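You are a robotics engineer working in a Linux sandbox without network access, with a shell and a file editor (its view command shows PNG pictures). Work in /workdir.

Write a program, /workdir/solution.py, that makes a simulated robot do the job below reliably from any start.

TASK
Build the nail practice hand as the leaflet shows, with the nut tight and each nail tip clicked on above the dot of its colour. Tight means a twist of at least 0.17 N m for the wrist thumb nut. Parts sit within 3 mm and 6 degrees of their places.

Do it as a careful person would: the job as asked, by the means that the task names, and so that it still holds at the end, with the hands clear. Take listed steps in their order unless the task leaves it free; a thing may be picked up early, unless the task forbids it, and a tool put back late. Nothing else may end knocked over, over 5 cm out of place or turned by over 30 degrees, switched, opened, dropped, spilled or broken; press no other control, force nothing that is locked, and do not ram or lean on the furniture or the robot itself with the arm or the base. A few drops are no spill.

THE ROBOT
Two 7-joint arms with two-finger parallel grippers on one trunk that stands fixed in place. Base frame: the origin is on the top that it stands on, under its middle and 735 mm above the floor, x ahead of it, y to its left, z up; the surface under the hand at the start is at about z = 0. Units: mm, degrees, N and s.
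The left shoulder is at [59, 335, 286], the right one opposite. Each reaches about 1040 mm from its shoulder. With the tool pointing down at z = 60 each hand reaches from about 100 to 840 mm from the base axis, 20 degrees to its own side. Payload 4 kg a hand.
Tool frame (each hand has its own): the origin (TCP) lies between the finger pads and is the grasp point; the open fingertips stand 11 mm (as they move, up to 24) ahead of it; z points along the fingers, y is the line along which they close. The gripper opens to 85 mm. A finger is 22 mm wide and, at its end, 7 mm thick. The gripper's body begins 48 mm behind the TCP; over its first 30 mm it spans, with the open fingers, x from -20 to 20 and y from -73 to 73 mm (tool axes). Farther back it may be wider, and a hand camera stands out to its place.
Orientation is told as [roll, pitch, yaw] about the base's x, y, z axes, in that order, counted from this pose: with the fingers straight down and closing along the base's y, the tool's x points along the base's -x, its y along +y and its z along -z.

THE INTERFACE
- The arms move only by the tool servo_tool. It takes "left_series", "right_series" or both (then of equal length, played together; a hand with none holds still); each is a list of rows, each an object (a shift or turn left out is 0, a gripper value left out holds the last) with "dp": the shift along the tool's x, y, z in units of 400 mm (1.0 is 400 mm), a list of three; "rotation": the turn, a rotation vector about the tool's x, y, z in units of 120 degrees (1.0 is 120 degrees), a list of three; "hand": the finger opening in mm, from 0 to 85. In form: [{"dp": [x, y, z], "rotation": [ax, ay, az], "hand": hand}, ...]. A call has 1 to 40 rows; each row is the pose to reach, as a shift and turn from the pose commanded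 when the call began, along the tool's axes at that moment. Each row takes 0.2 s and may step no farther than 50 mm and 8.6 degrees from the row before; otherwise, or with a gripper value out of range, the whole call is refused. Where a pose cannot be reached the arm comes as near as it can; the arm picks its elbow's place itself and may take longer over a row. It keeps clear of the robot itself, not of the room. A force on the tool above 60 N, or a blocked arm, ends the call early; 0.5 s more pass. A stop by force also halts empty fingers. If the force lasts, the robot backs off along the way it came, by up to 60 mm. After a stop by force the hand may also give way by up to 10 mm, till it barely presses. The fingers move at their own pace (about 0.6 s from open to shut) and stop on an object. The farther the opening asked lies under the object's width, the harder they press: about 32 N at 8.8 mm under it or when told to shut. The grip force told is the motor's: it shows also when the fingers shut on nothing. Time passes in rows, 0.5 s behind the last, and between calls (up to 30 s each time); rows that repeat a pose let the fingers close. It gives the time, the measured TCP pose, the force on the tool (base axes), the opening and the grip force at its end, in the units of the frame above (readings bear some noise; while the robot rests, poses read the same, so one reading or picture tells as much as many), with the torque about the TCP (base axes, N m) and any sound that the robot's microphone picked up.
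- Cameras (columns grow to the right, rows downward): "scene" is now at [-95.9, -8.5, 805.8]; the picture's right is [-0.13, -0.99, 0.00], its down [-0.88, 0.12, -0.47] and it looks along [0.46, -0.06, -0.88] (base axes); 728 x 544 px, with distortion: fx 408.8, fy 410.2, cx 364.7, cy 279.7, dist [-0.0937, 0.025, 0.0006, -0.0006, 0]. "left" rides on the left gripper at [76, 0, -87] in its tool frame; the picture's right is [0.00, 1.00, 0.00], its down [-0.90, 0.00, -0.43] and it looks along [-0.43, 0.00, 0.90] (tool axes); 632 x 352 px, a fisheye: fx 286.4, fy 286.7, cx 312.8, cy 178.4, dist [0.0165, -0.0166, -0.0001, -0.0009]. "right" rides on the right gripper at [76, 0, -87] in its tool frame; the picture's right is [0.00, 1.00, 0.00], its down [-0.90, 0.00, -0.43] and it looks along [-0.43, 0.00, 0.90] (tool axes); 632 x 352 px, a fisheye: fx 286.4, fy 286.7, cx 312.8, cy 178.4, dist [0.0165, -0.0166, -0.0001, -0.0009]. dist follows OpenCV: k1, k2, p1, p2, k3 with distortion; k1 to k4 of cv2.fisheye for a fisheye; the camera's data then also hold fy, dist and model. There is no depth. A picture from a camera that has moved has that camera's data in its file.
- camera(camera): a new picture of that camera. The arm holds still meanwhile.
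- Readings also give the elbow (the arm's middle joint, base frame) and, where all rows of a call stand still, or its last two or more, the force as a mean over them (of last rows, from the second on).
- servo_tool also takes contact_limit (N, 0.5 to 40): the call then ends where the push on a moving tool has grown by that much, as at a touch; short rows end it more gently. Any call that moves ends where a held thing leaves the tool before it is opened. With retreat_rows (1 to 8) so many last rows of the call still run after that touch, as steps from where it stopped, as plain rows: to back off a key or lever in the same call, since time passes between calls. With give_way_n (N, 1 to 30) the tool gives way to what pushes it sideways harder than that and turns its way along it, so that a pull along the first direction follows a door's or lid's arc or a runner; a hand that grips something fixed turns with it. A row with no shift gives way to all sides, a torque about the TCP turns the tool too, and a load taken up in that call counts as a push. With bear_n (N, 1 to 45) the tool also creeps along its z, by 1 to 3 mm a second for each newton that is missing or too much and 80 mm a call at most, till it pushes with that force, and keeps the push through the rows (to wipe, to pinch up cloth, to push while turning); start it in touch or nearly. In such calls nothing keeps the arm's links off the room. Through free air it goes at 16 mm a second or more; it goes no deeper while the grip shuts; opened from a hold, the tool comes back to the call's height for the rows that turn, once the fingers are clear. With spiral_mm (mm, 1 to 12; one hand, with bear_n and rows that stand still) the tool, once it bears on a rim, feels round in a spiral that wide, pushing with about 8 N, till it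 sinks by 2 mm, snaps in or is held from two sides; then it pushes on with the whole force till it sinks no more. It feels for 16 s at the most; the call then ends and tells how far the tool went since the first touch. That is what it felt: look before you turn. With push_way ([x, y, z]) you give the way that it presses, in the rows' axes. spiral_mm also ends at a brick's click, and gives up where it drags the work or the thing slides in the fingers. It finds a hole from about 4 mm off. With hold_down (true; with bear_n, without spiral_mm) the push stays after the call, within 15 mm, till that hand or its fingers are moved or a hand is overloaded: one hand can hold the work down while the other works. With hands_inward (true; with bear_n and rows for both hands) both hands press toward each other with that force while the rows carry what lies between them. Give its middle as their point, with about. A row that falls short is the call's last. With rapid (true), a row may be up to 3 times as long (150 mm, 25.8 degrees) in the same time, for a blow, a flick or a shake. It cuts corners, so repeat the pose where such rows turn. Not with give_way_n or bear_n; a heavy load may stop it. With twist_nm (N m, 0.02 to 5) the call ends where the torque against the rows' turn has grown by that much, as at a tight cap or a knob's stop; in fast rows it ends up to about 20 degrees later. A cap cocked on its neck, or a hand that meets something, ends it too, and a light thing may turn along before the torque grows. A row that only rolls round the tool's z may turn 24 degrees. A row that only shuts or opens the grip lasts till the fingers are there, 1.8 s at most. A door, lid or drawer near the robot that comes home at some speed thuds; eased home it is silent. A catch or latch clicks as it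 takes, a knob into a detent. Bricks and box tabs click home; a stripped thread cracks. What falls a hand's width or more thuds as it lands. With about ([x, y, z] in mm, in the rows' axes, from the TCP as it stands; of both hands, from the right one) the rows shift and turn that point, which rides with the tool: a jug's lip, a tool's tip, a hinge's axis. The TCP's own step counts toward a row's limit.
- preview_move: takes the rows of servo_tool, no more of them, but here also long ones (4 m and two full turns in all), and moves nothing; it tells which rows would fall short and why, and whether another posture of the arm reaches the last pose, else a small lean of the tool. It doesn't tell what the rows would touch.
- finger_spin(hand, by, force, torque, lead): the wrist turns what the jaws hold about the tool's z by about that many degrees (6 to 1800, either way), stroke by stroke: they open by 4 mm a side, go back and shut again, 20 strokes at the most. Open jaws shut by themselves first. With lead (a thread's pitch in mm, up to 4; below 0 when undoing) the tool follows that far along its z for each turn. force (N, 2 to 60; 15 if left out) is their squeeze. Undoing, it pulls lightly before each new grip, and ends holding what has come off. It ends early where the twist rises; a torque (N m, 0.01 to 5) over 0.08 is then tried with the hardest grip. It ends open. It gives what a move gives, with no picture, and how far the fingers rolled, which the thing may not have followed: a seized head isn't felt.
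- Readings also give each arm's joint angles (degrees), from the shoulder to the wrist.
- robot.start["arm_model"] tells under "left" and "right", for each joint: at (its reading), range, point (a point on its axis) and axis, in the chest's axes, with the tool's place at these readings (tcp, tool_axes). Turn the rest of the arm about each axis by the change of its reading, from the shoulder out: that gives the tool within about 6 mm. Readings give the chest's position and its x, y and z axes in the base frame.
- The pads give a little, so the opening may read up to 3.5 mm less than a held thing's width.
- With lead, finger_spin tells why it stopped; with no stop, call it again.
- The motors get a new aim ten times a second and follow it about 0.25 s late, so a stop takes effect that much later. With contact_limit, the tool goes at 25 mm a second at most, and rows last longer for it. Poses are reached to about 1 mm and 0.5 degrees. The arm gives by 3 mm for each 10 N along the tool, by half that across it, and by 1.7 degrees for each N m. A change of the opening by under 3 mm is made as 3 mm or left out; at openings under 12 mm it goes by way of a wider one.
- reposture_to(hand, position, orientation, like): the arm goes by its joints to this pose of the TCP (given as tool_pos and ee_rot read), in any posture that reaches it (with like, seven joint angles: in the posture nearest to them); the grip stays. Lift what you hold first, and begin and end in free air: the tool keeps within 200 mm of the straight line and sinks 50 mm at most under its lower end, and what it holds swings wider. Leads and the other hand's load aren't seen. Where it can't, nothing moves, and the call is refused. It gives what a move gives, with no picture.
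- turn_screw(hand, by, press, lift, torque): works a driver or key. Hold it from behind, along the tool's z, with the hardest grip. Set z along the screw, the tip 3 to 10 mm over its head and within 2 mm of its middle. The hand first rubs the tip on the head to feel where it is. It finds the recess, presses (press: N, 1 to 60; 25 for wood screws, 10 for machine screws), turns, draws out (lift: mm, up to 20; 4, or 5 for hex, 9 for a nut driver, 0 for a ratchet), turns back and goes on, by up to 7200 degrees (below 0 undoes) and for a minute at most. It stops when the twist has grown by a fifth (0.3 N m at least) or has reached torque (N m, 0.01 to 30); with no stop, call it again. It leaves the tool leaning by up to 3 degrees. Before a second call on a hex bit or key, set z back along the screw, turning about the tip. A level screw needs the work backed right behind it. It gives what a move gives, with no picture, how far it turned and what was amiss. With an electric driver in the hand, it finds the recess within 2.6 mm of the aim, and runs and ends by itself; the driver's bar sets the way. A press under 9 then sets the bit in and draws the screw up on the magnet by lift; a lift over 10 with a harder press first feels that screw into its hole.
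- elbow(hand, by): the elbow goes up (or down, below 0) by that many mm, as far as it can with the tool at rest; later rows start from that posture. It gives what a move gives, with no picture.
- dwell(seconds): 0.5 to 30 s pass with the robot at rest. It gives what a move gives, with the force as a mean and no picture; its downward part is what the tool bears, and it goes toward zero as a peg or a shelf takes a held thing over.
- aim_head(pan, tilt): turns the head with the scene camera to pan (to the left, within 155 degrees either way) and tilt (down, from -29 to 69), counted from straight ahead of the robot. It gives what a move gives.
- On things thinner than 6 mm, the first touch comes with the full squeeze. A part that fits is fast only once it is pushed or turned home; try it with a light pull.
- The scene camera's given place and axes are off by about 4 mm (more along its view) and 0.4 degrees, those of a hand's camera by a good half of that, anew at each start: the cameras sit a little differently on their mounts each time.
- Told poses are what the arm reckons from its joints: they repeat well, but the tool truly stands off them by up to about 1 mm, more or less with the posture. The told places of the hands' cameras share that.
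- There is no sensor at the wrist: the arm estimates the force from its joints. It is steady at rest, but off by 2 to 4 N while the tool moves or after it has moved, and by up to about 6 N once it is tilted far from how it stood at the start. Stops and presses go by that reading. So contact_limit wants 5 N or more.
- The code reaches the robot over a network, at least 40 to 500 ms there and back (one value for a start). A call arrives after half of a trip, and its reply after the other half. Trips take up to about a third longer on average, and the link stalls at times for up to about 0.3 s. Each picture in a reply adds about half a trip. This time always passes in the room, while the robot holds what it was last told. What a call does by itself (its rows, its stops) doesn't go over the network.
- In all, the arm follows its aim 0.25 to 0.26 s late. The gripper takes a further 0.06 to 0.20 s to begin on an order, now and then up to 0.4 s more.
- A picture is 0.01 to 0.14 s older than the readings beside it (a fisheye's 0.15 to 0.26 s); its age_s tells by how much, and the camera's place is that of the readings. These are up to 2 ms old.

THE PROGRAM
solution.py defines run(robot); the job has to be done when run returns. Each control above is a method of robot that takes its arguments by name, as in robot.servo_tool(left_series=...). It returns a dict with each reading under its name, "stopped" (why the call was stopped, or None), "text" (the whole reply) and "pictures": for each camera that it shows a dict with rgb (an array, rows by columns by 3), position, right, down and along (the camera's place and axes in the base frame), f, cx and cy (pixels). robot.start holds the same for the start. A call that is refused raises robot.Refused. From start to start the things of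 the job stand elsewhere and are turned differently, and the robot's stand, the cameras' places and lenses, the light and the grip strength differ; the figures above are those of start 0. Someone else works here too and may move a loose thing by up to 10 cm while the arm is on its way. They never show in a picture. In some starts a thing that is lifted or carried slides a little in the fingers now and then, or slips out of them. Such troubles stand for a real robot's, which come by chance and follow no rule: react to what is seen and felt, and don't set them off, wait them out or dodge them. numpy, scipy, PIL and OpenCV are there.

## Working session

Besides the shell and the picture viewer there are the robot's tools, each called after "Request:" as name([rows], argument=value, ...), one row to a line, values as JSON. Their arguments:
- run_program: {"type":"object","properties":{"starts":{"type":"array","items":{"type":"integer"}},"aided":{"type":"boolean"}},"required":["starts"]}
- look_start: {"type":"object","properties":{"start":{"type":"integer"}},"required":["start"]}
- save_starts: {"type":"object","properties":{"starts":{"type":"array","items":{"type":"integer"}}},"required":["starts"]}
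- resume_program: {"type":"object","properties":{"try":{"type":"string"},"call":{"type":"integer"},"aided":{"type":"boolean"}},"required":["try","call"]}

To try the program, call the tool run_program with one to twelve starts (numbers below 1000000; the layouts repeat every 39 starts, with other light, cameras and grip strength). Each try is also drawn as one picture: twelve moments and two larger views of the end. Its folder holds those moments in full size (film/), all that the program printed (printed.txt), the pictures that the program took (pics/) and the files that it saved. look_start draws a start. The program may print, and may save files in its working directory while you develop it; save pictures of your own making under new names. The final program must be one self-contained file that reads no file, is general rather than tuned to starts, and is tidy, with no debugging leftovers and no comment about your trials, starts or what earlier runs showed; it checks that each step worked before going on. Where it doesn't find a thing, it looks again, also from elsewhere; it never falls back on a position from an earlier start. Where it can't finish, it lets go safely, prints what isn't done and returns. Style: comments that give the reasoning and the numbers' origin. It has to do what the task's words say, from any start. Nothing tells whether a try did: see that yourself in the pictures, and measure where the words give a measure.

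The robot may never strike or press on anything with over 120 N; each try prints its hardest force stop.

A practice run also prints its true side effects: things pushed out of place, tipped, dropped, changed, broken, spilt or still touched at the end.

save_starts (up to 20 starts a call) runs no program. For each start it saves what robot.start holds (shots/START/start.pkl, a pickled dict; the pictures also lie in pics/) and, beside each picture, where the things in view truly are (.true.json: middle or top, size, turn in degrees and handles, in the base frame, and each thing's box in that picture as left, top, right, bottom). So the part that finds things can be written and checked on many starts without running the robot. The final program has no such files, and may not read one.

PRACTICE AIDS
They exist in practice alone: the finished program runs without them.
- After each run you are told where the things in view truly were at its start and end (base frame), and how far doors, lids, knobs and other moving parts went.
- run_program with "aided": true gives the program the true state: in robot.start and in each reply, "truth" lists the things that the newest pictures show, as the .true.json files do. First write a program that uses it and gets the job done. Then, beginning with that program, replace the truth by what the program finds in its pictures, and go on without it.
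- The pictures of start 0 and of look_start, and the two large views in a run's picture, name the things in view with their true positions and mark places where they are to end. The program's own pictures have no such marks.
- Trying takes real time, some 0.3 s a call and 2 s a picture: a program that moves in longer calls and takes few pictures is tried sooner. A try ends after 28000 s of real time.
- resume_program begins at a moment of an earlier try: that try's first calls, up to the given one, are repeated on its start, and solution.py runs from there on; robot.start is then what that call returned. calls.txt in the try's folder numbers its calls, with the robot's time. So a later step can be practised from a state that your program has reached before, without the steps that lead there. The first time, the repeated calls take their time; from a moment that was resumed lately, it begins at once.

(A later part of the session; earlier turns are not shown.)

```bash
cd /workdir; cat src/50_cell.py src/70_skills.py
```

```text
# --------------------------------------------------------------------------
# What is known about the table
# --------------------------------------------------------------------------
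class Cell:
    def __init__(self, robot):
        self.robot, self.readings = robot, robot.start
        self.arms = [Arm(self, side) for side in SIDES]
        self.leaflet = self.rest = self.bounds = None
        self.trays, self.loose, self.stock_taken = [], [], False
        self.seats, self.built = [], []
        self.mirages = []  # sightings that a close look or the jaws have not borne out
        self.last_seen = {}  # where each kind of part went missing
        self.astray = set()  # kinds of which a part may have fallen: it can lie any way up, and on top of anything
        self.taken_from = None  # where the part in hand was lying
        self.snaps = 0
        self.upset = False  # something has gone wrong, so things may not be where they were

    def call(self, name, **arguments):
        try:
            self.readings = getattr(self.robot, name)(**arguments)
        except self.robot.Refused as refusal:
            raise Trouble(f"{name} was refused: {refusal}") from None
        self.snaps += bool(re.search("heard:.*snap", self.readings["text"]))
        return self.readings

    def forget(self, part, mirage=False):
        self.loose.remove(part)
        self.last_seen[part.kind] = part.pose.p
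        self.mirages += [part] * mirage

    def is_mirage(self, part):
        """One wrong sighting may have been a true one that was moved since; two at one place are not."""
        return sum(each.kind == part.kind and not differ(each.pose, part.pose, 5, 180) for each in self.mirages) >= 2

    def wanted(self):
        """How many parts of each kind are still to go on."""
        return Counter(KIT) - Counter(seat.kind for seat in self.built)

    def other_than(self, arm):
        return self.arms[arm is self.arms[0]]

    def things(self, but=None):
        """(pose, solids) of all that lies on the table."""
        things = [(tray.pose, SHAPES["rim"]) for tray in self.trays]
        things += [(part.pose, SHAPES[part.kind]) for part in self.loose if part is not but]
        things += [(self.rest * part.pose, SHAPES[part.kind]) for part in self.built if part is not but]
        return things if but == "rest" else things + [(self.rest, SHAPES["rest"])]

    def ground(self, point):
        """The height of what lies under a point."""
        for back in (self.rest * seat.pose for seat in self.built if seat.kind == "back"):
            if covers(Part("back", back), point):
                return back.p[2] + BACK_TOP
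        if outside(self.rest, REST_SIZE, point) < 0:
            return REST_TOP
        return TRAY_FLOOR if any(outside(tray.pose, TRAY_SIZE, point) < 0 for tray in self.trays) else 0.0

    def mark_bounds(self):
        """Furniture stands round the table. The room near the kit and the shoulders is known to be free."""
        slabs = [self.rest] + [tray.pose for tray in self.trays]
        corners = [pose.out(prism(oblong(0, 0, *TRAY_SIZE)[::5], 0, 0)) for pose in slabs]
        spots = [circle(*p, 220, 8) for p in np.vstack(corners + [part.pose.p for part in self.loose])]
        spots += [circle(*shoulder_of(side), 90, 8) for side in SIDES]
        self.bounds = ConvexHull(np.vstack(spots)[:, :2]).equations

    def beyond_bounds(self, points):
        return (points[..., :2] @ self.bounds[:, :2].T + self.bounds[:, 2]).max(-1)

    def distance_to_leaflet(self, points):
        if self.leaflet is None:
            return np.full(len(points), np.inf)
        return SHAPES["leaflet"][0].distance(self.leaflet.into(points))

    def is_open(self, points, margin):
        """For each point, whether it lies over open table."""
        points = points * (1, 1, 0) + UP
        distances = [solid.distance(points) for solid in SHAPES["robot"]] + [self.distance_to_leaflet(points)]
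        return (np.min(distances, 0) > margin) & (self.beyond_bounds(points) < -40)

    def distance_to_room(self, points, side):
        """For the arm's bulk: table, walls, the head's mast, the other arm's post, leaflet and furniture."""
        distances = [points[:, 2] + 8, SIDE_LIMIT - np.abs(points[:, 1]), post_distance(points, (0, 0), 53, 62),
                     box_distance(points, (-60, -28, 60), (79, 28, 114)),
                     box_distance(points, (-150, -25, 100), (15, 25, 900)),
                     post_distance(points, shoulder_of(side)[:2] * (1, -1), 70, 400), self.distance_to_leaflet(points)]
        if self.bounds is not None:
            distances.append(np.maximum(-self.beyond_bounds(points), points[:, 2] - FURNITURE_TOP))
        return np.min(distances, 0)

    def distance_to_work(self, points):
        """From the room that the finished hand and its nut take up."""
        if self.rest is None:
            return np.full(len(points), np.inf)
        palm, stud = (self.rest * PALM_ON_REST).out([(0, 0, 0), (*PIN_HOLES[1], 0)])[:, :2]
        return np.minimum(post_distance(points, palm, 60, REST_TOP + BLOCK_TOP + BACK_TOP),
                          post_distance(points, stud, 13, STUD_TOP + 3))

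    def passing_height(self, point):
        """Jaws and load travel at least so high: over the loose parts, and near the rest over its stud."""
        away = 0 if self.rest is None else outside(self.rest, REST_SIZE, point)
        return 6 + np.interp(away, [80, 160], [STUD_TOP, TRAY_FLOOR + PEG_TOP])

    def gap(self, points, but=None):
        """The least distance of the points from anything on the table, up to 10 mm."""
        least = 10.0
        for pose, solids in self.things(but):
            local = pose.into(points)
            low, high = local.min(0) - least, local.max(0) + least
            for solid in solids:
                if solid.planes is not None and (solid.low < high).all() and (solid.high > low).all():
                    least = min(least, solid.distance(local).min())
        return least

    def photo(self, arm):
        data = self.robot.camera(camera=arm.side)["pictures"][arm.side]
        arm.glare += 0.2 * ((data["rgb"][:230, 100:-100, 1] >= 250).mean() - arm.glare)  # the part above the jaws
        blinds = [(each.pose, jaw_solids(each.opening)) for each in self.arms]
        blinds += [(self.leaflet, SHAPES["leaflet"]), (flat(0, 0, 0), SHAPES["robot"])]
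        return Picture(data, arm.mount, blinds + ([(arm.pose * arm.held.pose, SHAPES[arm.held.kind])] if arm.held else []))

    def two_views(self, arm, hover, points, opening=None):
        """Pictures from straight above the points and then from `hover`: together they also tell heights."""
        heading, middle = toward(heading_and_lean(hover)[0]), points.mean(0)
        over = middle + heading * max(((points - middle) @ heading).max() - 18, 0)  # the picture ends soon on that side
        pictures = []
        for share, lift in itertools.product((1.0, 0.5), (0, 35)):
            above = hover.shifted(share * (over - hover.out(CAMERA_ON_TOOL)) * (1, 1, 0)).raised(lift)
            above = above.raised(max(self.passing_height(above.p) - arm.lowest(above, opening or arm.opening), 0))
            if np.isfinite(arm.discomfort(above, opening or arm.opening)) and self.reach(arm, above, opening):
                pictures.append(self.photo(arm))
                break
        self.go(arm, hover, opening)
        return pictures + [self.photo(arm)]

    def masked(self, pictures, point, but):
        """The pictures without what the things round the point hide."""
        near = [(pose, solids) for pose, solids in self.things(but) if np.linalg.norm(pose.p - point) < 260]
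        return [picture.behind(near) for picture in pictures]

    def measure(self, pictures, part, guess, spread, reach, **options):
        return fit(self.masked(pictures, guess.p, part), SHAPES[part.kind], guess, spread, reach, **options)

    def reach(self, arm, tool, opening=None):
        """Travel, with the other arm out of the way. Gives whether the arm got there."""
        self.other_than(arm).park()
        for _ in range(2):
            if arm.is_twisted:
                arm.park()
            arrived = arm.travel(tool, opening)
            if not arm.is_twisted:
                break
        return arrived

    def go(self, arm, tool, opening=None):
        if not self.reach(arm, tool, opening):
            arm.setbacks.append(tool.R)
            raise Trouble(f"the {arm.side} arm finds no way to {tool.p.round()}")

    def viewpoint(self, arm, point, distance, headings):
        """(cost, tool pose) that shows the point from as straight above as the arm manages."""
        best = np.inf, None
        for heading, slant, off_tool in itertools.product(headings, (0, 15, -15, 30, 45, 55), (12, 25)):
            # The line of sight slants out from the vertical, and lies `off_tool` degrees off the tool's z.
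            tool = tool_pose((0, 0, 0), heading, slant + off_tool)
            sight = np.sin(np.radians(slant)) * toward(heading) - np.cos(np.radians(slant)) * UP
            tool = tool.shifted(point - distance * sight - tool.out(CAMERA_ON_TOOL))
            cost = abs(slant) / 5 + abs(wrap(heading - heading_and_lean(arm.aim)[0])) / 120
            if cost < best[0] and arm.lowest(tool, WIDE_OPEN) > self.passing_height(tool.p) + 10:
                best = min(best, (cost + arm.discomfort(tool), tool), key=lambda pair: pair[0])
        return best

    def look_at(self, point, distance):
        """A picture of the point by the arm that gets there more easily; None if neither does."""
        views = [(arm, *self.viewpoint(arm, point, distance, range(0, 360, 30))) for arm in self.arms]
        arm, _, tool = min(views, key=lambda view: view[1] + np.linalg.norm(view[0].pose.p - point) / 250)
        return self.photo(arm) if tool and self.reach(arm, tool, WIDE_OPEN) else None

    def check_rest(self, pictures):
        """Measure the rest. A view that shows little of it only confirms its place."""
        pictures = self.masked(pictures, self.rest.p, "rest")
        found = fit(pictures, SHAPES["rest"], self.rest, level_spread(3, 1.0, 1.5), reach=5)
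        if found.match < 0.75:
            found = best_of([found, fit_near(pictures, SHAPES["rest"], self.rest)])
        print("  rest", show(found.pose), f"{found.match:.2f} {found.seen:.2f}", tru("practice hand rest", self.rest.p))  # DEV
        if found.match < 0.5:
            raise Trouble("the rest is not where it was")
        if found.match > 0.75 or differ(found.pose, self.rest, 5, 2):
            self.rest = levelled(found.pose, 0)
        return found

    def confirm_rest(self, pictures):
        """The rest's pose as these pictures have it, provided that the plans made for it still hold."""
        before, found = self.rest, self.check_rest(pictures)
        if differ(self.rest, before, 12, 5):
            raise Trouble("the rest has been moved")
        return found.pose


# --------------------------------------------------------------------------
# Handling the loose parts
# --------------------------------------------------------------------------
HOVER = 40.0  # over a hold: the pads clear the parts, and the camera still sees them large


def measure_lying(cell, part, pictures):
    """Measure a loose part from close by; what turns out to be something else is struck off the list."""
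    guess = levelled(part.pose, cell.ground(part.pose.p))
    pictures = cell.masked(pictures, guess.p, part)
    found = fit_lying(pictures, part.kind, guess)
    if part.kind in TIPS and part.either_way:
        turned = fit_lying(pictures, part.kind, levelled(found.pose, guess.p[2]) * HALF_TURN)
        print(f"  ways {merit(found):.3f} {merit(turned):.3f}")  # DEV
        found = turned if merit(turned) > merit(found) + 0.02 else found
    print("  located", part.kind, show(found.pose), f"{found.match:.2f} {found.seen:.2f} {found.scatter:.2f}", tru(part.kind, part.pose.p))  # DEV
    if found.match < least_match(part.kind, 0) - 0.15:
        cell.forget(part, mirage=True)
        raise Outdated(f"the {part.kind} is not where it was")
    part.pose = flat(*found.pose.p, guess.yaw if part.kind == "nut" else found.pose.yaw)  # the nut is round
    part.score = found.match
    clear = [picture for picture in pictures if picture.shows(part.pose.out(footprint(part.kind))).all()]
    if part.kind in TIPS and clear:
        gaps = colour_gaps(tip_colour(clear[0], part.pose))
        likeliest = min((kind for kind in TIPS if kind in cell.wanted()), key=gaps.get)
        print("  colour", {k: round(float(v), 1) for k, v in gaps.items() if v < 2})  # DEV
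        if gaps[likeliest] < gaps[part.kind] - 0.5:
            part.kind = likeliest
            raise Outdated(f"seen from close by, this is the {likeliest}")
    lying = levelled(part.pose, guess.p[2])
    if part.on_dome:
        part.pose = lying
    elif part.kind in cell.astray and shows_socket(clear, part.kind, lying):
        part.pose, part.on_dome = lying, True
        raise Outdated(f"the {part.kind} lies on its dome")


def measure_askew(cell, part, pictures):
    guess, lean = rolled(part.pose, part.roll), 0.05 if part.kind in TIPS else 2.0
    found = fit(pictures, SHAPES[part.kind], guess, [3, 3, 2, lean, lean, 4], reach=4)
    print("  askew", part.kind, guess.step_to(found.pose), f"{found.match:.2f} {found.seen:.2f}", tru(part.kind, part.pose.p))  # DEV
    if found.match < LEAST_ASKEW - 0.1:
        cell.forget(part, mirage=True)
        raise Outdated(f"the {part.kind} is not where it was")
    part.lie_askew(found.pose)


def locate(cell, part, hold, opening):
    """Measure a loose part and what lies round it, and end hovering over the hold."""
    planned = part.pose
    pictures = cell.two_views(hold.arm, (planned * hold.tool).raised(HOVER), planned.out(points_of(part.kind)), opening)
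    take_stock(cell, pictures[0], but=part)
    (measure_askew if part.askew else measure_lying)(cell, part, pictures)
    if differ(planned, part.pose, 4, 8):
        raise Outdated(f"the {part.kind} lies otherwise than planned for")


def lower(arm, goal, limit=8.0):
    """Go down to the goal till something is met. Gives the height left to go."""
    if arm.aim.p[2] - goal.p[2] > 22:
        arm.line(goal.raised(16), contact_limit=limit + 6, step=20.0)
    if arm.pose.p[2] - goal.p[2] < 22:
        arm.line(goal, step=4.0, rest=1, contact_limit=limit)
    return arm.pose.p[2] - goal.p[2]


def withdraw(arm, height=HOVER):
    arm.line(arm.pose.raised(height), rest=1, step=15.0)


def roomy_opening(cell, part, pose, hold):
    """As wide as the things round the part allow."""
    play = next((play for play in (14, 10) if jaw_gap(cell, part, pose * hold.tool, hold.width, play) > 1.5), 6)
    return min(hold.width + play, WIDE_OPEN)


def grasp(cell, part, hold):
    """Close the jaws on a loose part, measure how it sits between them, and lift it."""
    arm = hold.arm
    arm.follow([arm.aim] * 3, opening=max(hold.width - 15, 0), pressing=True)  # 9 mm under it gives the full grip
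    if abs(arm.opening - hold.width) > 2.5:
        cell.forget(part, mirage=True)
        raise Trouble(f"the jaws closed to {arm.opening} mm on the {part.kind}")
    if not part.overturned:  # closing shifts and turns the part only toward the middle between the jaws
        found = cell.measure([cell.photo(arm)], part, part.pose, [0.5, 2, 0.05, 0.05, 0.05, 4], 3, axes=turn_z(arm.pose.yaw))
        print("  gripped", arm.opening, arm.reading("gripper_force"), part.pose.step_to(found.pose), f"{found.match:.2f}")  # DEV
        part.pose = found.pose
    cell.forget(part)
    arm.held, arm.grip, part.pose = part, arm.opening, arm.pose.inverse() * part.pose
    arm.line(arm.aim.raised(HOVER), step=12.0)


def pick(cell, part, hold):
    """Take a part from where it lies."""
    arm = hold.arm
    locate(cell, part, hold, roomy_opening(cell, part, part.pose, hold))
    if not usable(cell, part, part.pose, [hold], margin=0.2):
        raise Outdated(f"there is no room for the jaws beside the {part.kind}")
    arm.set_jaws(roomy_opening(cell, part, part.pose, hold))
    tool = part.pose * hold.tool
    if lower(arm, tool) > 1.5:
        raise Trouble(f"the jaws don't get down beside the {part.kind}")
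    print("  at grip", tool.step_to(arm.pose), arm.force)  # DEV
    if part.kind in TIPS:  # pictures tell its height to a millimetre only, a touch on the ground to a third of that
        arm.line(tool.raised(-3.5), step=2.0, rest=1, pressing=True)
        rise = (arm.lowest(arm.pose, arm.opening) - part.pose.p[2]) * UP
        print("  ground", rise[2].round(1), arm.force, round(part.pose.p[2], 1))  # DEV
        part.pose = part.pose.shifted(rise)
        arm.line(tool.shifted(rise), rest=2, pressing=True)
    cell.taken_from = part.pose
    grasp(cell, part, hold)


def in_hand(arm, picture):
    """Measure the held part anew: it may have slid along the pads, or swung between them. Gives the match."""
    part, solids = arm.held, SHAPES[arm.held.kind]
    picture, guess, axes = picture.without(solids), arm.pose * part.pose, turn_z(arm.pose.yaw)
    # A tip shifts by a millimetre or so as it is lifted, and is too small for a picture to tell its height and pitch.
    creep, swing = (2.0, 0.1) if part.kind in TIPS else (0.4, 1.0)
    found = fit([picture], solids, guess, [creep, 0.6, 0.2 * swing, 0.5, swing, 1], reach=2, axes=axes)
    slid = fit([picture], solids, guess, [5, 1, 2 * swing, 1, 8 * swing, 2], reach=8, axes=axes)
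    slid = fit([picture], solids, slid.pose, [2, 1, swing, 1, 4 * swing, 1], reach=2.5, axes=axes)
    for f in (found, slid): d = guess.step_to(f.pose); print("  in hand", d[:3] @ axes, d[3:] @ axes, f"{f.match:.2f} {f.seen:.2f} {f.scatter:.2f}", show(f.pose), tru(part.kind, guess.p))  # DEV
    if slid.match > found.match + 0.12:
        found = slid
    part.pose = arm.pose.inverse() * found.pose
    return found.match


def let_go(arm, play):
    """Take off any push, then open the jaws a little. Gives the part, with its pose in the base frame."""
    part, tool = arm.held, arm.pose
    if np.linalg.norm(arm.aim.p - tool.p) > 2:
        arm.line(tool, rest=1, pressing=True)
    arm.held, part.pose = None, tool * part.pose
    arm.follow([tool] * 3, opening=min(arm.grip + play, WIDE_OPEN), pressing=True)
    return part


def put_down(cell, arm, pose):
    cell.go(arm, pose.raised(HOVER) * arm.held.pose.inverse())
    if not arm.held.overturned:
        in_hand(arm, cell.photo(arm))
    lower(arm, pose.raised(-1.5) * arm.held.pose.inverse(), limit=6.0)
    part = let_go(arm, 8.0)
    part.pose = levelled(part.pose, pose.p[2])
    cell.loose.append(part)
    withdraw(arm)


def turn_over(cell, arm):
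    """Stand the held part on its end in a tray, 25 degrees toward its underside, and let it topple."""
    part = arm.held
    length, held = np.ptp(points_of(part.kind)[:, 1]), rolled(part.pose, 180 if part.on_dome else part.roll)
    way = -np.sign(held.R[2, 1])  # along the part's y: the end that points away from the gripper goes down
    standing = flat(0, 0, 0).nudged(np.array([0, 0, 0, 65 * way, 0, 0])) * held.inverse()
    standing = standing.raised(TRAY_FLOOR + 3 - arm.lowest(standing, arm.grip))
    landing = footprint(part.kind) + (0, 0.3 * length * way, TRAY_FLOOR)

    def cost_of(spot):
        tool = spot * standing
        if cell.gap(spot.out(landing)) < 9 or jaw_gap(cell, None, tool, arm.grip, length) < 1:
            return np.inf
        return max(arm.discomfort(tool), arm.discomfort(tool.raised(HOVER))) + np.linalg.norm(tool.p - arm.pose.p) / 30

    spot = min((tray.pose * flat(x, y, 0, yaw) for tray in cell.trays
                for x in range(-80, 81, 40) for y in (-60, 0, 60) for yaw in range(0, 360, 30)), key=cost_of)
    if np.isinf(cost_of(spot)):
        raise Trouble(f"there is no room to turn the {part.kind} over")
    cell.go(arm, (spot * standing).raised(HOVER))
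    lower(arm, spot * standing)
    let_go(arm, length)
    cell.last_seen[part.kind] = spot.p
    withdraw(arm)


def push(cell, arm, unloaded, force, most=np.inf):
    """Push straight down till the force is reached, a snap is heard, or the tool has sunk by `most`."""
    snaps, start = cell.snaps, arm.pose
    for _ in range(14):
        load = arm.force - unloaded
        if cell.snaps > snaps or load[2] > force - 2 or start.p[2] - arm.pose.p[2] > most:
            break
        # The arm gives 3.3 N a mm at most. It also bends sideways under load, which would jam a fit if not followed.
        shift = np.r_[0.2 * load[:2], -np.clip((force - load[2]) / 3.3, 1.5, 4)]
        arm.line(arm.aim.shifted(shift), step=1.5, rest=2, pressing=True)
        print("  push", arm.pose.p, arm.force - unloaded, cell.snaps - snaps)  # DEV


def slide(cell, part, hold, goal):
    """Slide a part by pressing on it: the pads hold on it better than it does on the ground."""
    arm = hold.arm
    locate(cell, part, hold, hold.width)
    start, top, goal = part.pose, part.pose * hold.tool, levelled(goal, part.pose.p[2])
    if lower(arm, top.raised(3)) > 2:
        raise Trouble(f"the jaws meet something over the {part.kind}")
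    unloaded = arm.force
    arm.line(top.raised(-3 if part.kind in TIPS else -4), step=2.0, rest=2, pressing=True)  # the arm gives: some 5 N
    path = between(start, goal, 6.0, 2.0)
    if part.kind in LARGE:
        push(cell, arm, unloaded, 12.0)  # so that its own weight adds little to its friction
        if abs(wrap(goal.yaw - start.yaw)) > 0.3 * np.linalg.norm(goal.p - start.p):
            # On the spot the ground resists a turn more than the pads can, but hardly while the part goes in circles.
            path = [pose.shifted(np.clip(cell.gap(pose.out(footprint(part.kind)), but=part) - 2, 0, 7) * toward(45 * k))
                    for k, pose in enumerate(path)]
    print("  pressed", top.step_to(arm.pose), arm.force - unloaded)  # DEV
    pressed = start.inverse() * arm.aim
    rows = [pose * pressed for pose in path + [goal] * 3]
    for k in range(0, len(rows), 40):
        if arm.follow(rows[k:k + 40], pressing=True):
            break
    print("  slid", start.step_to(goal), arm.force - unloaded)  # DEV
    withdraw(arm)
    part.pose = goal
    cell.forget(part)  # it may have lagged behind
    glance(cell, goal.p, 220)
    print("  now", show(goal), tru(part.kind, goal.p))  # DEV


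class Clamp:
    """The back between both hands. `frame` is the pose that they are told to hold it at."""

    def __init__(self, cell, part, holds):
        self.cell, self.part, self.holds, self.frame = cell, part, holds, part.pose
        self.arms = [hold.arm for hold in holds]
        middles = [hold.tool.out((0, 0, fingertip_reach(hold.width))) * (1, 1, 0) for hold in holds]
        inward = (middles[1] - middles[0]) / np.linalg.norm(middles[1] - middles[0])
        self.inward, self.gap = [inward, -inward], CLAMP_PLAY
        self.unloaded = None  # the force readings before the hands close in
        self.fell_short = False

    def tools(self, frame, gap):
        return [frame * hold.tool.shifted(-gap * way) for hold, way in zip(self.holds, self.inward)]

    def move(self, frame, gap=None, step=12.0, **options):
        frames = between(self.frame, frame, step, 3.0)
        stages = list(zip(frames, np.linspace(self.gap, self.gap if gap is None else gap, len(frames) + 1)[1:]))
        for k in range(0, len(stages), 30):
            self.frame, self.gap = stages[k:k + 30][-1]
            rows = [self.tools(*stage) for stage in stages[k:k + 30]] + [self.tools(self.frame, self.gap)] * 3
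            series = {f"{arm.side}_series": arm.rows(poses) for arm, poses in zip(self.arms, zip(*rows))}
            stopped = self.cell.call("servo_tool", **series, **options)["stopped"]
            self.fell_short |= "out of reach" in self.cell.readings["text"]
            for arm, tool in zip(self.arms, rows[-1]):
                arm.aim = arm.pose if stopped else tool
            if stopped:
                raise Trouble(f"the hands were stopped round the back: {stopped}")
        print("  clamp", show(frame), round(self.gap, 1), *[(arm.aim.step_to(arm.pose), arm.force) for arm in self.arms])  # DEV

    def squeeze(self):
        return np.mean([(unloaded - arm.force) @ (self.frame.R @ way)
                        for arm, unloaded, way in zip(self.arms, self.unloaded, self.inward)])

    def take(self):
        (lead, mate), cell, part = self.arms, self.cell, self.part
        locate(cell, part, self.holds[0], CLAMP_OPENING)
        if not all(usable(cell, part, part.pose, [hold], play=0, margin=2.0) for hold in self.holds):
            raise Outdated("there is no room for the jaws beside the back")
        self.frame = part.pose.raised(HOVER)
        near, far = self.tools(self.frame, self.gap)
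        lead.line(near)
        approaches = self.tools(self.frame.raised(25), 30.0)[1], far  # the roomier one may be out of reach
        if not any(mate.travel(tool, CLAMP_OPENING) for tool in approaches):
            raise Trouble(f"the {mate.side} arm finds no way to the back")
        mate.line(far)
        self.move(part.pose.raised(14))
        self.move(part.pose, step=4.0, contact_limit=10)
        self.unloaded = [arm.force for arm in self.arms]
        for gap in (-3.0, -6.0, -8.0, -10.0):  # the arms give by about half a millimetre a newton
            self.move(self.frame, gap=gap)
            print("  squeeze", round(self.squeeze(), 1))  # DEV
            if self.squeeze() > 13:
                break
        found = cell.measure([cell.photo(lead)], part, part.pose, level_spread(2, height=0.05, turn=3), reach=4)
        print("  clamped", part.pose.step_to(found.pose), f"{found.match:.2f} {found.seen:.2f}")  # DEV
        if self.squeeze() < 6 or found.match < 0.45:
            self.open()
            raise Trouble("the hands get no hold of the back")
        cell.forget(part)
        cell.taken_from = self.frame
        lead.held, lead.grip, part.pose = part, 0.0, lead.pose.inverse() * found.pose

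    def carry(self, goal):
        """To over the goal, by way of the carrying height."""
        path = carry_poses(self.frame, goal)
        self.move(path[0])
        self.sight()
        self.move(path[-1])

    def sight(self):
        """(true pose of the back, picture)."""
        lead, solids = self.arms[0], SHAPES["back"]
        picture, guess = self.cell.photo(lead), lead.pose * self.part.pose
        found = fit([picture.without(solids)], solids, guess, [2, 2, 2, 2, 2, 2], reach=5)
        print("  back", guess.step_to(found.pose), f"{found.match:.2f} {found.seen:.2f} squeeze {self.squeeze():.0f}", show(found.pose), tru("back", found.pose.p))  # DEV
        if self.fell_short:
            raise Trouble("an arm doesn't reach all the way with the back")
        if found.match < 0.4 or found.pose.tilt > 12 or differ(found.pose, self.frame, 12, 8):
            raise Trouble("the back has slipped between the hands")
        self.part.pose = lead.pose.inverse() * found.pose
        return found.pose, picture

    def put_back(self):
        path = carry_poses(self.frame, self.cell.taken_from)
        try:
            for pose in (path[0], path[-1], self.cell.taken_from.raised(3)):
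                self.move(pose)
        finally:
            self.open()

    def open(self):
        self.arms[0].held = None
        self.move(self.frame, gap=CLAMP_PLAY)
        self.move(self.frame.raised(50))
```

```bash
cd /workdir; cat src/80_job.py src/60_grips.py src/25_parts.py
```

```text
# --------------------------------------------------------------------------
# The job
# --------------------------------------------------------------------------
MOST_TROUBLES, MOST_ROUNDS = 7, 25  # for one part


def prepare(cell):
    """Find the large things, calibrate the hands' cameras on the rest, and read its dots."""
    for arm in cell.arms:  # nothing is known of the table yet, so go straight up first
        arm.rise()
    for attempts_left in (3, 2, 1, 0):
        try:
            survey(cell)
            cell.seats = seats_for(read_dots(cell, [picture for arm in cell.arms for picture in calibrate(cell, arm)]))
            return
        except Trouble as trouble:
            if not attempts_left:
                raise
            print(f"Looking again: {trouble}.")


def next_move(cell, seat):
    """The next thing to do toward filling this seat."""
    if not cell.stock_taken:  # all parts have to be known, for the jaws must keep clear of them
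        for tray in cell.trays:
            glance(cell, tray.pose.p, 270)
        search(cell, cell.wanted(), (250,))
        cell.stock_taken = True
    count = cell.wanted()[seat.kind]  # two fingers are alike, but one that has fallen may lie in the other's way
    search(cell, [seat.kind] * (count if seat.kind in cell.astray else 1), (250, 180))
    parts = sorted((part for part in cell.loose if part.kind == seat.kind), key=lambda part: -part.score)
    if not parts:
        cell.mirages, cell.loose = [], [part for part in cell.loose if not part.askew]
        cell.astray.add(seat.kind)
        raise Trouble(f"the {seat.kind} is not to be found")
    parts = [part for part in parts[:count] if outside(cell.rest, REST_SIZE, part.pose.p) < 20] or parts[:count]
    if seat.kind in cell.astray and not all(examine(cell, part) for part in parts):
        raise Outdated(f"the {seat.kind} is not where it seemed to be")
    errands = [Errand(cell, part, seat.pose) for part in parts]
    for margin in (2.0, 1.0, 0.3):
        moves = [move for errand in errands if (move := errand.next_move(margin))]
        if moves:
            return min(moves, key=lambda move: move.how != "mount")
    # Other parts may be in the way: take the nearest one elsewhere.
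    place = parts[0].pose.p
    for other in sorted(cell.loose, key=lambda part: np.linalg.norm(part.pose.p - place))[1:5]:
        its_seat = next(each for each in cell.seats if each.kind == other.kind)
        if np.linalg.norm(other.pose.p - place) < 280 and (move := Errand(cell, other, its_seat.pose).stopover(1.0, place)):
            return move
    cell.forget(parts[0])
    raise Trouble(f"no arm gets hold of the {seat.kind}")


def carry_out(cell, move, seat):
    part, hold = move.part, move.holds[0]
    print(f"-- {move.how} {part.kind}", [(h.arm.side, np.round(heading_and_lean(part.pose * h.tool)).tolist()) for h in move.holds], move.goal and show(move.goal), len(REC.log))  # DEV
    if move.how == "slide":
        return slide(cell, part, hold, move.goal)
    if part.kind == "back":
        set_on_back(cell, part, move.holds, seat)
    else:
        pick(cell, part, hold)
        if move.how == "carry":
            return put_down(cell, hold.arm, move.goal)
        if move.how == "turn":
            return turn_over(cell, hold.arm)
        (set_on_tip if part.kind in TIPS else set_on)(cell, hold.arm, seat)
    cell.built.append(seat)
    if sits(cell, seat, [cell.photo(hold.arm)]) is None:
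        raise Trouble(f"the {seat.kind} is not seen on its seat")


def free_hands(cell):
    """Put back what is held, or else set it down on the spot, and lift the hands clear."""
    for arm in cell.arms:
        if arm.held:
            try:
                put_down(cell, arm, cell.taken_from)
            except Trouble as trouble:
                print(f"Letting go here: {trouble}.")
        if arm.held:
            lower(arm, arm.pose.raised(-150))
            part = let_go(arm, 8.0)
            cell.last_seen[part.kind] = part.pose.p
        if arm.lowest(arm.pose, arm.opening) < CARRY_HEIGHT:
            if arm.reading("gripper_force") > 5:
                arm.set_jaws(min(arm.opening + 8, WIDE_OPEN))
            withdraw(arm, 50)


def inspect(cell, seat):
    """Whether the part is on its seat, seen from close by with empty hands."""
    picture = cell.look_at((cell.rest * seat.pose).p, 160)
    return picture is not None and sits(cell, seat, [picture]) is not None


def recover(cell, seat):
    """After a trouble: empty the hands, find the rest again, and see whether the part is on or not."""
    free_hands(cell)
    for attempts_left in (2, 1, 0):
        try:
            survey(cell)
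            picture = cell.look_at(cell.rest.p + REST_TOP * UP, 230)
            if picture:
                cell.check_rest([picture])
            break
        except Trouble as trouble:
            if not attempts_left:
                raise Lost(trouble) from None
    if seat in cell.built:
        cell.built.remove(seat)
    if inspect(cell, seat):
        cell.built.append(seat)
    else:
        cell.astray.add(seat.kind)
    cell.upset = False


def install(cell, seat):
    """Fetch a part, put it on and fasten it, however many tries that takes within reason."""
    troubles = 0
    for arm in cell.arms:
        arm.setbacks.clear()
    for _ in range(MOST_ROUNDS):
        try:
            if cell.upset:
                recover(cell, seat)
            if seat not in cell.built:
                carry_out(cell, next_move(cell, seat), seat)
            if seat in cell.built:
                if not seat.fast and seat.kind in ("nut", *TIPS):
                    (tighten if seat.kind == "nut" else press_home)(cell, seat)
                seat.fast = True
                return
        except Lost:
            raise
        except Outdated as news:
            print(f"Planning anew: {news}.")
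        except Exception as trouble:  # a fit that breaks down is met like any other trouble: by looking again
            if not isinstance(trouble, Trouble): print("CRASH", _tb.format_exc())  # DEV
            print(f"Trying again: {trouble}.")
            for arm in cell.arms:
                arm.setbacks.append(arm.aim.R)
            troubles, cell.upset = troubles + 1, True
            if troubles == MOST_TROUBLES:
                break
    raise Trouble(f"the {seat.kind} could not be put on")


def stand_clear(cell):
    try:
        free_hands(cell)
        for arm in cell.arms:
            arm.park()
    except Trouble as trouble:
        print(f"The arms stay where they are: {trouble}.")


def run(robot):
    cell = Cell(robot)
    try:
        prepare(cell)
        for seat in cell.seats:
            print("==", seat.kind, len(REC.log))  # DEV
            try:
                install(cell, seat)
            except Trouble as trouble:
                if seat.kind not in TIPS or isinstance(trouble, Lost):  # no later step needs a tip
                    raise
                print(f"Going on without it: {trouble}.")
    except Exception as trouble:  # whatever the cause, the hands have to let go safely
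        if not isinstance(trouble, Trouble): print("CRASH", _tb.format_exc())  # DEV
        print(f"Stopping: {trouble}.")
    stand_clear(cell)
    left = [seat.kind for seat in cell.seats if not (seat.fast and seat in cell.built)] if cell.seats else KIT
    print(f"Not done: {', '.join(left)}." if left else "The hand is built, its nut tight and all tips clicked on.")


# --------------------------------------------------------------------------
# Ways to hold the parts: pinched, pressed from above to slide them, or clamped between both hands
# --------------------------------------------------------------------------
@dataclass(eq=False)
class Hold:
    arm: Arm
    tool: Pose  # in the part's frame
    width: float  # between the jaws
    cost: float
    mounts: bool = True  # else it is good only for setting the part down elsewhere

    def winds_up(self, pose):
        """Whether the last joint is near its stop with the part at this pose; it can't turn on past it."""
        return abs(spin_of(self.arm.side, pose * self.tool)) > 155


@dataclass
class Pinch:
    spot: tuple  # between the jaws, in the part's frame
    across: float  # direction in which the jaws close
    width: float
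    low: float  # the jaws touch from this height over the part's underside ...
    high: float  # ... up to this one
    lean: float  # the most that the tool may lean
    cost: float = 0.0

    def tool(self, heading, lean):
        """The tool in the part's frame, with the touching piece of the pads centred on the spot."""
        tool = tool_pose((0, 0, 0), self.across + heading, lean)
        pad = tool.out([(x, 0, fingertip_reach(self.width) - z) for x in range(-11, 12, 2) for z in range(0, 30, 2)])
        rise = self.low - pad[:, 2].min()
        middle = pad[pad[:, 2] + rise <= self.high].mean(0)
        return tool.shifted((self.spot[0] - middle[0], self.spot[1] - middle[1], rise))


def waist_of(kind):
    """Where a finger is highest and has room for the jaws: between the palm and the cradle."""
    return 0.0, ring_of(kind)[1] - 0.45 * FINGER_SIZES[kind][0]


# The higher pinches clear a tray's rim. The back has none: it is wider than the jaws open,
# and they squeeze it out where it tapers.
PINCHES = {
    "palm": [Pinch((-10.4, -16.0), 0, 75.5, LEDGE + 2, BLOCK_TOP, 30)],  # the block, in front of the thumb's peg
    "back": [],
    "nut": [Pinch((0, 0), across, 24.5, low, 14.0, 60, low - 3) for across in range(0, 180, 30) for low in (3.0, 6.5)],
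    **{kind: [Pinch(waist_of(kind), 0, width, 3.0, 13.0, 40), Pinch(waist_of(kind), 0, width, 6.5, 13.0, 20, 4)]
       for kind, (_, width) in FINGER_SIZES.items()},
    **{kind: [Pinch((0, 1.0), 0, 14.3, 0.7, 5.0, 40)] for kind in TIPS},
}
# Spot on the top, opening of the jaws (wide apart they also turn the part), most lean.
PRESSES = {
    "palm": ((-8, 14, BLOCK_TOP), 56.0, 60), "back": ((0, -3, BACK_TOP), 70.0, 60), "nut": ((0, 0, 14.0), 0.0, 60),
    **{kind: ((*waist_of(kind), 16.0), 0.0, 40) for kind in FINGER_SIZES},
    **{kind: ((0, 0, 8.0), 0.0, 40) for kind in TIPS},
}
# Direction, and offset from the middle, of the lines along which the back has opposite sides within 10 degrees.
CLAMP_LINES = [(0, 0), (170, 0), (160, 0), (110, -3), (100, 0), (90, 3), (80, 6), (70, 8), (60, 12)]
CLAMP_OPENING, CLAMP_PLAY = 16.0, 7.0
# (lean toward the back, roll along its edge): with more, a jaw's corner would ride over the 12 mm edge.
CLAMP_SLANTS = [(lean, side * roll) for lean, rolls in ((0, (8, 14, 20)), (5, (14,)), (10, (8,)), (15, (4,)))
                for roll in rolls for side in (1, -1)] + [(0, 0), (10, 0), (20, 0)]
LEANS = (0, 10, -10, 20, -20, 30, -30, 40, 50, 58)


def pinches(cell, kind):
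    """The nut is spun about the tool's own axis, and a tip pushed straight home: a leaning hold won't mount them."""
    most, dislike = (0, 0.2) if kind == "nut" else (20, 0.4) if kind in TIPS else (90, 0.2)
    return [Hold(arm, pinch.tool(heading, lean), pinch.width, pinch.cost + dislike * abs(lean), abs(lean) <= most)
            for pinch in PINCHES[kind] for heading in (90, -90) for lean in LEANS if abs(lean) <= pinch.lean
            for arm in cell.arms]


def turning_pinches(cell, part):
    """Holds on an overturned finger or tip, leaning as far as the gripper's bulk allows."""
    pinch, ways = replace(PINCHES[part.kind][0], high=points_of(part.kind)[:, 2].max()), [(90, 65), (-90, 65)]
    if part.on_side and part.kind in FINGER_SIZES:  # taken by the very end, it can fall clear of the lower jaw
        spot = 3 * -np.sign(part.roll), FINGER_SIZES[part.kind][0] / 2
        pinch, ways = replace(pinch, spot=spot, width=RING_TOP), [(-90, 45), (-90, 65)]
    return [Hold(arm, pinch.tool(*way), pinch.width, 0.0) for way in ways for arm in cell.arms]


def presses(cell, kind):
    spot, opening, most = PRESSES[kind]
    holds = []
    for heading, lean in itertools.product(range(0, 360, 15), [lean for lean in LEANS if abs(lean) <= most]):
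        tool = tool_pose((0, 0, 0), heading, lean)
        jaws = tool.out(jaw_points(opening))
        touch = jaws[jaws[:, 2] < jaws[:, 2].min() + 0.1].mean(0)
        holds += [Hold(arm, tool.shifted(spot - touch), opening, abs(lean) / 5) for arm in cell.arms]
    return holds


def clamps(arm, direction, offset):
    """Holds on one edge of the back: both jaws of a hand touch it with their sides, like a V block."""
    sides, out = ConvexHull(HAND_OUTLINE).equations, toward(direction)
    ahead = sides[sides[:, :2] @ out[:2] > 1e-6]
    starts = [(0, -3, 0) + (offset + way * (CLAMP_OPENING + JAW_THICK) / 2) * toward(direction + 90) for way in (-1, 1)]
    ends = np.array([p - out * np.max((ahead[:, :2] @ p[:2] + ahead[:, 2]) / (ahead[:, :2] @ out[:2])) for p in starts])
    normal, holds = bearing(ends[1] - ends[0]) - 90, []
    for (lean, roll), camera_in in itertools.product(CLAMP_SLANTS, (True, False)):
        tool = tool_pose((0, 0, 0), normal + 180, lean) if camera_in else tool_pose((0, 0, 0), normal, -lean)
        tool = tool.nudged(np.r_[0, 0, 0, roll * toward(normal)])
        jaws = tool.out(jaw_points(CLAMP_OPENING))
        touch = tool.out((-JAW_WIDTH / 2 * (-1) ** camera_in, 0, fingertip_reach(CLAMP_OPENING)))
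        shift = (ends.mean(0) - touch) * (1, 1, 0) + (1.0 - jaws[:, 2].min()) * UP
        holds.append(Hold(arm, tool.shifted(shift), CLAMP_OPENING, lean / 10 + abs(roll) / 4, camera_in))
    return holds


def jaw_gap(cell, part, tool, width, play):
    """Between other things and the jaws, from `play` wider than their hold to closed on it."""
    points = tool.out(np.vstack([jaw_points(min(width + play, WIDE_OPEN)), jaw_points(width)]))
    balls, below = gripper_balls(width)[2:], np.vstack([circle(0, 0, -0.8, 0.6, 6), -UP])
    body = (tool.out(balls[:, :3])[:, None] + balls[:, 3:, None] * below).reshape(-1, 3)
    # The body comes down among the parts only where the tool leans far; its balls are some 3 mm too large.
    return cell.gap(np.vstack([points, body[body[:, 2] < 30] + 3 * UP]), but=part)


def usable(cell, part, pose, holds, play=6.0, margin=1.0):
    """The holds that an arm can take or leave with the part at this pose, easiest first."""
    found = []
    for hold in holds:
        tool, opening = pose * hold.tool, min(hold.width + 2 * play, WIDE_OPEN)
        cost = hold.arm.discomfort(tool, opening)
        if np.isfinite(cost):
            cost = max(cost, hold.arm.discomfort(tool.raised(45), opening))
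        if np.isfinite(cost) and jaw_gap(cell, part, tool, hold.width, play) > margin:
            found.append(replace(hold, cost=hold.cost + cost))
    return sorted(found, key=lambda hold: hold.cost)


# --------------------------------------------------------------------------
# The kit, as measured in calibrated pictures. Each frame has its origin under the part's middle;
# fingers and nail tips point along -y.
# --------------------------------------------------------------------------
SKIN, HOLE, WHITE = (1.07, -0.43, -0.43), (-0.3, -0.1, 0.0), (-0.4, 0.0, 0.7)
DARK, GREEN = (-0.1, -0.3, -0.1), (-0.6, 1.0, -0.4)

HAND_OUTLINE = np.array([
    (21.8, 52.9), (9.8, 59.0), (-14.1, 59.1), (-21.9, 57.3), (-29.8, 50.5), (-34.0, 41.8), (-38.6, 28.6),
    (-46.0, 0.1), (-48.4, -24.8), (-48.3, -40.7), (-44.7, -46.5), (-40.0, -49.8), (-20.1, -55.8), (6.9, -59.2),
    (29.9, -54.5), (36.1, -48.3), (43.3, -28.3), (49.8, -2.0), (47.9, 9.0), (39.2, 26.6), (29.4, 42.5)])
BLOCK_OUTLINE = np.vstack([HAND_OUTLINE[:8], [(-48.6, -25.8), (26.9, -25.8), (26.9, 46.6)]])
PIN_HOLES = np.array([(-8.2, -6.8), (-4.2, 33.1)])  # in palm and back alike; the second takes the stud
LEDGE, BLOCK_TOP, BACK_TOP = 12.0, 24.0, 12.0  # the fingers lie on the palm's ledge, the back on its block
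PEG_TOP, RING_TOP, NAIL_BED, TENON_TOP, FINGER_AXIS = 23.5, 10.0, 10.5, 12.0, 8.0
RING_FROM_END, TENON_FROM_END, SOCKET = 8.2, 12.6, 4.0  # the socket lies off the tip's middle, to its blunt end

FINGER_SIZES = {"thumb": (71.0, 21.7), "finger": (89.1, 17.6), "long finger": (103.1, 17.8),
                "little finger": (75.0, 15.4)}
# From the thumb to the little finger: kind, peg on the palm, direction, dot on the rest.
DIGITS = [("thumb", (38.7, 0.1), 55.9, (85.7, 6.8)), ("finger", (26.7, -44.9), 20.9, (46.7, -81.4)),
          ("long finger", (5.7, -48.9), 5.9, (4.6, -104.7)), ("finger", (-16.3, -45.9), -9.1, (-42.1, -87.1)),
          ("little finger", (-38.3, -38.8), -26.1, (-83.0, -59.6))]
# Middle and spread of each colour's hue under all sorts of light; white has none.
HUES = {"red": (1.5, 7.5), "pink": (329.0, 25.0), "purple": (279.0, 25.0), "teal": (176.0, 20.0)}
TIPS = [f"{colour} tip" for colour in (*HUES, "white")]
LARGE = ["palm", "back"]
KIT = ["palm", *(kind for kind, *_ in DIGITS), "back", "nut", *TIPS]

REST_SIZE, REST_TOP, GUIDE_TOP, STUD_TOP = (196.0, 232.0), 14.0, 47.0, 62.0
PALM_ON_REST = flat(-11.7, 46.5, REST_TOP)
TRAY_SIZE, TRAY_FLOOR, TRAY_RIM = (280.0, 240.0), 4.0, 9.0

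# The leaflet stands like an easel. Its print, in brightness 0 to 9, in squares of 20 mm from the top down:
LEAFLET_PRINT = """777777777777777999998 899757998778998799987 998999999999999999897 832369766897677986787
                   511268555785557866667 643487656887669866688 899978888999999988888 899757999999999856558
                   999999888996555525328 985799676673324635328 777887555875438622217 877778887999999622337"""
LEAFLET_FOOT, LEAFLET_SLOPE, LEAFLET_TOP = -96.0, 0.64, 265.0


def ring_of(kind):
    return np.array([0.0, FINGER_SIZES[kind][0] / 2 - RING_FROM_END, 0.0])


def tenon_of(kind):
    return np.array([0.0, TENON_FROM_END - FINGER_SIZES[kind][0] / 2, 0.0])


def rolled(pose, angle):
    """A finger's or tip's pose after rolling about a line along it."""
    return pose * Pose(FINGER_AXIS * UP, turn_y(angle)) * flat(0, 0, -FINGER_AXIS)


def finger_shape(kind):
    length, width = FINGER_SIZES[kind]
    ring, tenon, end = ring_of(kind)[1], tenon_of(kind)[1], -length / 2

    def section(y, breadth, height):
        return [(side * across * breadth / 2, y, up * height) for side in (1, -1)
                for across, up in ((0.87, 0.0), (1.0, 0.57), (0.68, 0.85), (0.25, 1.0))]

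    knuckles = ring - 12.5 - 0.15 * length, ring + 14.2 - 0.56 * length
    return [Solid(prism(circle(0, ring, 0, 9.2), 0, RING_TOP), SKIN),
            Solid(section(ring - 6, 12.3 + 0.16 * width, 10.3) + section(knuckles[0], width, 16.3)
                  + section(knuckles[1], 0.98 * width, 16.5) + section(end + 18, 0.91 * width, 11.3), SKIN),
            Solid(section(end + 18, 0.91 * width, 11.0) + section(end + 7, 0.86 * width, NAIL_BED)
                  + section(end + 2, 0.7 * width, 9.0) + section(end, 0.43 * width, 6.5), SKIN),
            *(Solid(circle(0, ring, z, 3.3), HOLE, 2.0) for z in (0, RING_TOP)),
            Solid(prism(oblong(0, tenon, 5.1, 8.1), TENON_TOP - 0.5, TENON_TOP), WHITE, 2.0)]


def tip_shape(tint):
    """An egg, blunt toward the knuckle, with upright sides under a dome."""
    half = [(1.3, 12.2), (3.4, 11.5), (5.2, 9.65), (6.6, 6.1), (7.1, 1.0), (6.55, -4.05), (5.3, -8.1),
            (3.85, -10.65), (1.65, -12.2)]
    return [Solid([(side * x * across, y * along, z) for x, y in half for side in (1, -1) for across, along, z in
                   ((0.98, 0.98, 0.0), (1.0, 1.0, 4.8), (0.8, 0.88, 6.6), (0.3, 0.5, 8.0))], tint)]


def rest_shape():
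    solids = [Solid(prism(oblong(0, 0, *REST_SIZE, 16), 0, REST_TOP), DARK, 0.5)]
    solids += [Solid(circle(*dot, REST_TOP, 5.0), OWN, 2.0) for *_, dot in DIGITS]
    for kind, _, direction, dot in DIGITS:  # a cradle with two cheeks lies 21 mm short of each dot
        cradle = prism(oblong(0, 21, FINGER_SIZES[kind][1] + 7, 14), REST_TOP, REST_TOP + LEDGE + 6)
        solids.append(Solid(flat(*dot, 0, direction).out(cradle)))
    return solids + [Solid(PALM_ON_REST.out(prism(circle(*hole, 0, 3.0, 8), 0, top - REST_TOP)))
                     for hole, top in zip(PIN_HOLES, (GUIDE_TOP, STUD_TOP))]


def rim_shape():
    width, length = TRAY_SIZE
    bars = [oblong(side * (width / 2 - 2.5), 0, 5, length - 12) for side in (1, -1)]
    bars += [oblong(0, side * (length / 2 - 2.5), width - 12, 5) for side in (1, -1)]
    bars += [circle(a * (width / 2 - 8), b * (length / 2 - 8), 0, 6, 8) for a in (1, -1) for b in (1, -1)]
    return [Solid(prism(bar, 0, TRAY_RIM)) for bar in bars]


SHAPES = {
    "rest": rest_shape(),
    "rim": rim_shape(),
    "robot": [*(Solid(prism(circle(60, y, 0, 62, 12), 0, 330)) for y in (-330, 330)),  # the arms' posts and the mast
              Solid(prism(circle(0, 0, 0, 55, 12), 0, 62)), Solid(prism(oblong(10, 0, 140, 56), 60, 114))],
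    **{kind: [Solid(prism(oblong(0, 0, *TRAY_SIZE, 12), 0, TRAY_RIM), tint)]
       for kind, tint in (("green tray", GREEN), ("grey tray", DARK))},
    "leaflet": [Solid([(x, y, z) for x in (-210, 210) for y, z in (
        (LEAFLET_FOOT, 0), (LEAFLET_FOOT + LEAFLET_SLOPE * LEAFLET_TOP, LEAFLET_TOP), (100, LEAFLET_TOP), (100, 0))])],
    "palm": [Solid(prism(HAND_OUTLINE, 0, LEDGE), SKIN), Solid(prism(BLOCK_OUTLINE, 0, BLOCK_TOP), SKIN),
             *(Solid(circle(*hole, BLOCK_TOP, 3.3), HOLE, 2.0) for hole in PIN_HOLES),
             *(Solid(np.vstack([prism(circle(*peg, 0, 2.85, 12), LEDGE, PEG_TOP - 1.5),
                                circle(*peg, PEG_TOP, 1.9, 12)]), WHITE) for _, peg, *_ in DIGITS)],
    "back": [Solid(prism(HAND_OUTLINE, 0, BACK_TOP), SKIN),
             *(Solid(circle(*hole, BACK_TOP, 3.3), HOLE, 2.0) for hole in PIN_HOLES)],
    "stud": [Solid(np.vstack([circle(0, 0, 0, 3.5), circle(0, 0, 12.0, 2.6)]), HOLE)],  # where it stands out of the back
    "nut": [Solid(prism(circle(0, 0, 0, 12.2), 0, 14.0), DARK), Solid(circle(0, 0, 14.0, 3.15), HOLE, 2.0)],
    **{kind: finger_shape(kind) for kind in FINGER_SIZES},
    **{kind: tip_shape(ANY if kind == "white tip" else OWN) for kind in TIPS},
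}


@dataclass(eq=False)
class Part:
    kind: str
    pose: Pose  # in the base frame; of a held part in the tool's
    score: float = 1.0  # how well it matched when it was last seen
    either_way: bool = True  # a nail tip's ends are nearly alike, so a closer look may turn it round
    askew: bool = False  # it has fallen, and doesn't lie flat on the ground as the kit's parts do
    roll: float = 0.0  # of a fallen finger or tip about its long axis; the pose leaves this out
    on_dome: bool = False  # a tip that lies upside down, which doesn't change its outline

    @property
    def overturned(self):
        return self.on_dome or abs(self.roll) > 45

    @property
    def on_side(self):
        return 45 < abs(self.roll) < 135

    def lie_askew(self, pose):
        self.askew, self.roll = True, 0.0
        if self.kind in (*FINGER_SIZES, *TIPS):
            self.roll = np.degrees(np.arctan2(-pose.R[2, 0], pose.R[2, 2]))
        self.pose = rolled(pose, -self.roll)


@dataclass(eq=False)
class Seat:
    """A part's place on the hand."""
    kind: str
    pose: Pose  # in the rest's frame
    base: "Seat"  # the part that carries it; None for the rest's own pins
    focus: np.ndarray  # the points that have to be in sight for fitting it, in the part's frame
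    depth: float  # how far pin or peg enter it
    fast: bool = False  # the part is on, and tight or clicked if it has to be


@functools.cache
def points_of(kind):
    return np.vstack([solid.points for solid in SHAPES[kind]])


@functools.cache
def footprint(kind):
    """Points round a part's outline, at a height that meets the rims and all other parts."""
    corners = points_of(kind)[:, :2]
    corners = corners[ConvexHull(corners).vertices]
    rim = np.vstack([np.linspace(a, b, int(np.linalg.norm(b - a) / 7) + 1, endpoint=False)
                     for a, b in zip(corners, np.roll(corners, -1, 0))])
    return np.c_[rim, np.full(len(rim), 4.5)]
```

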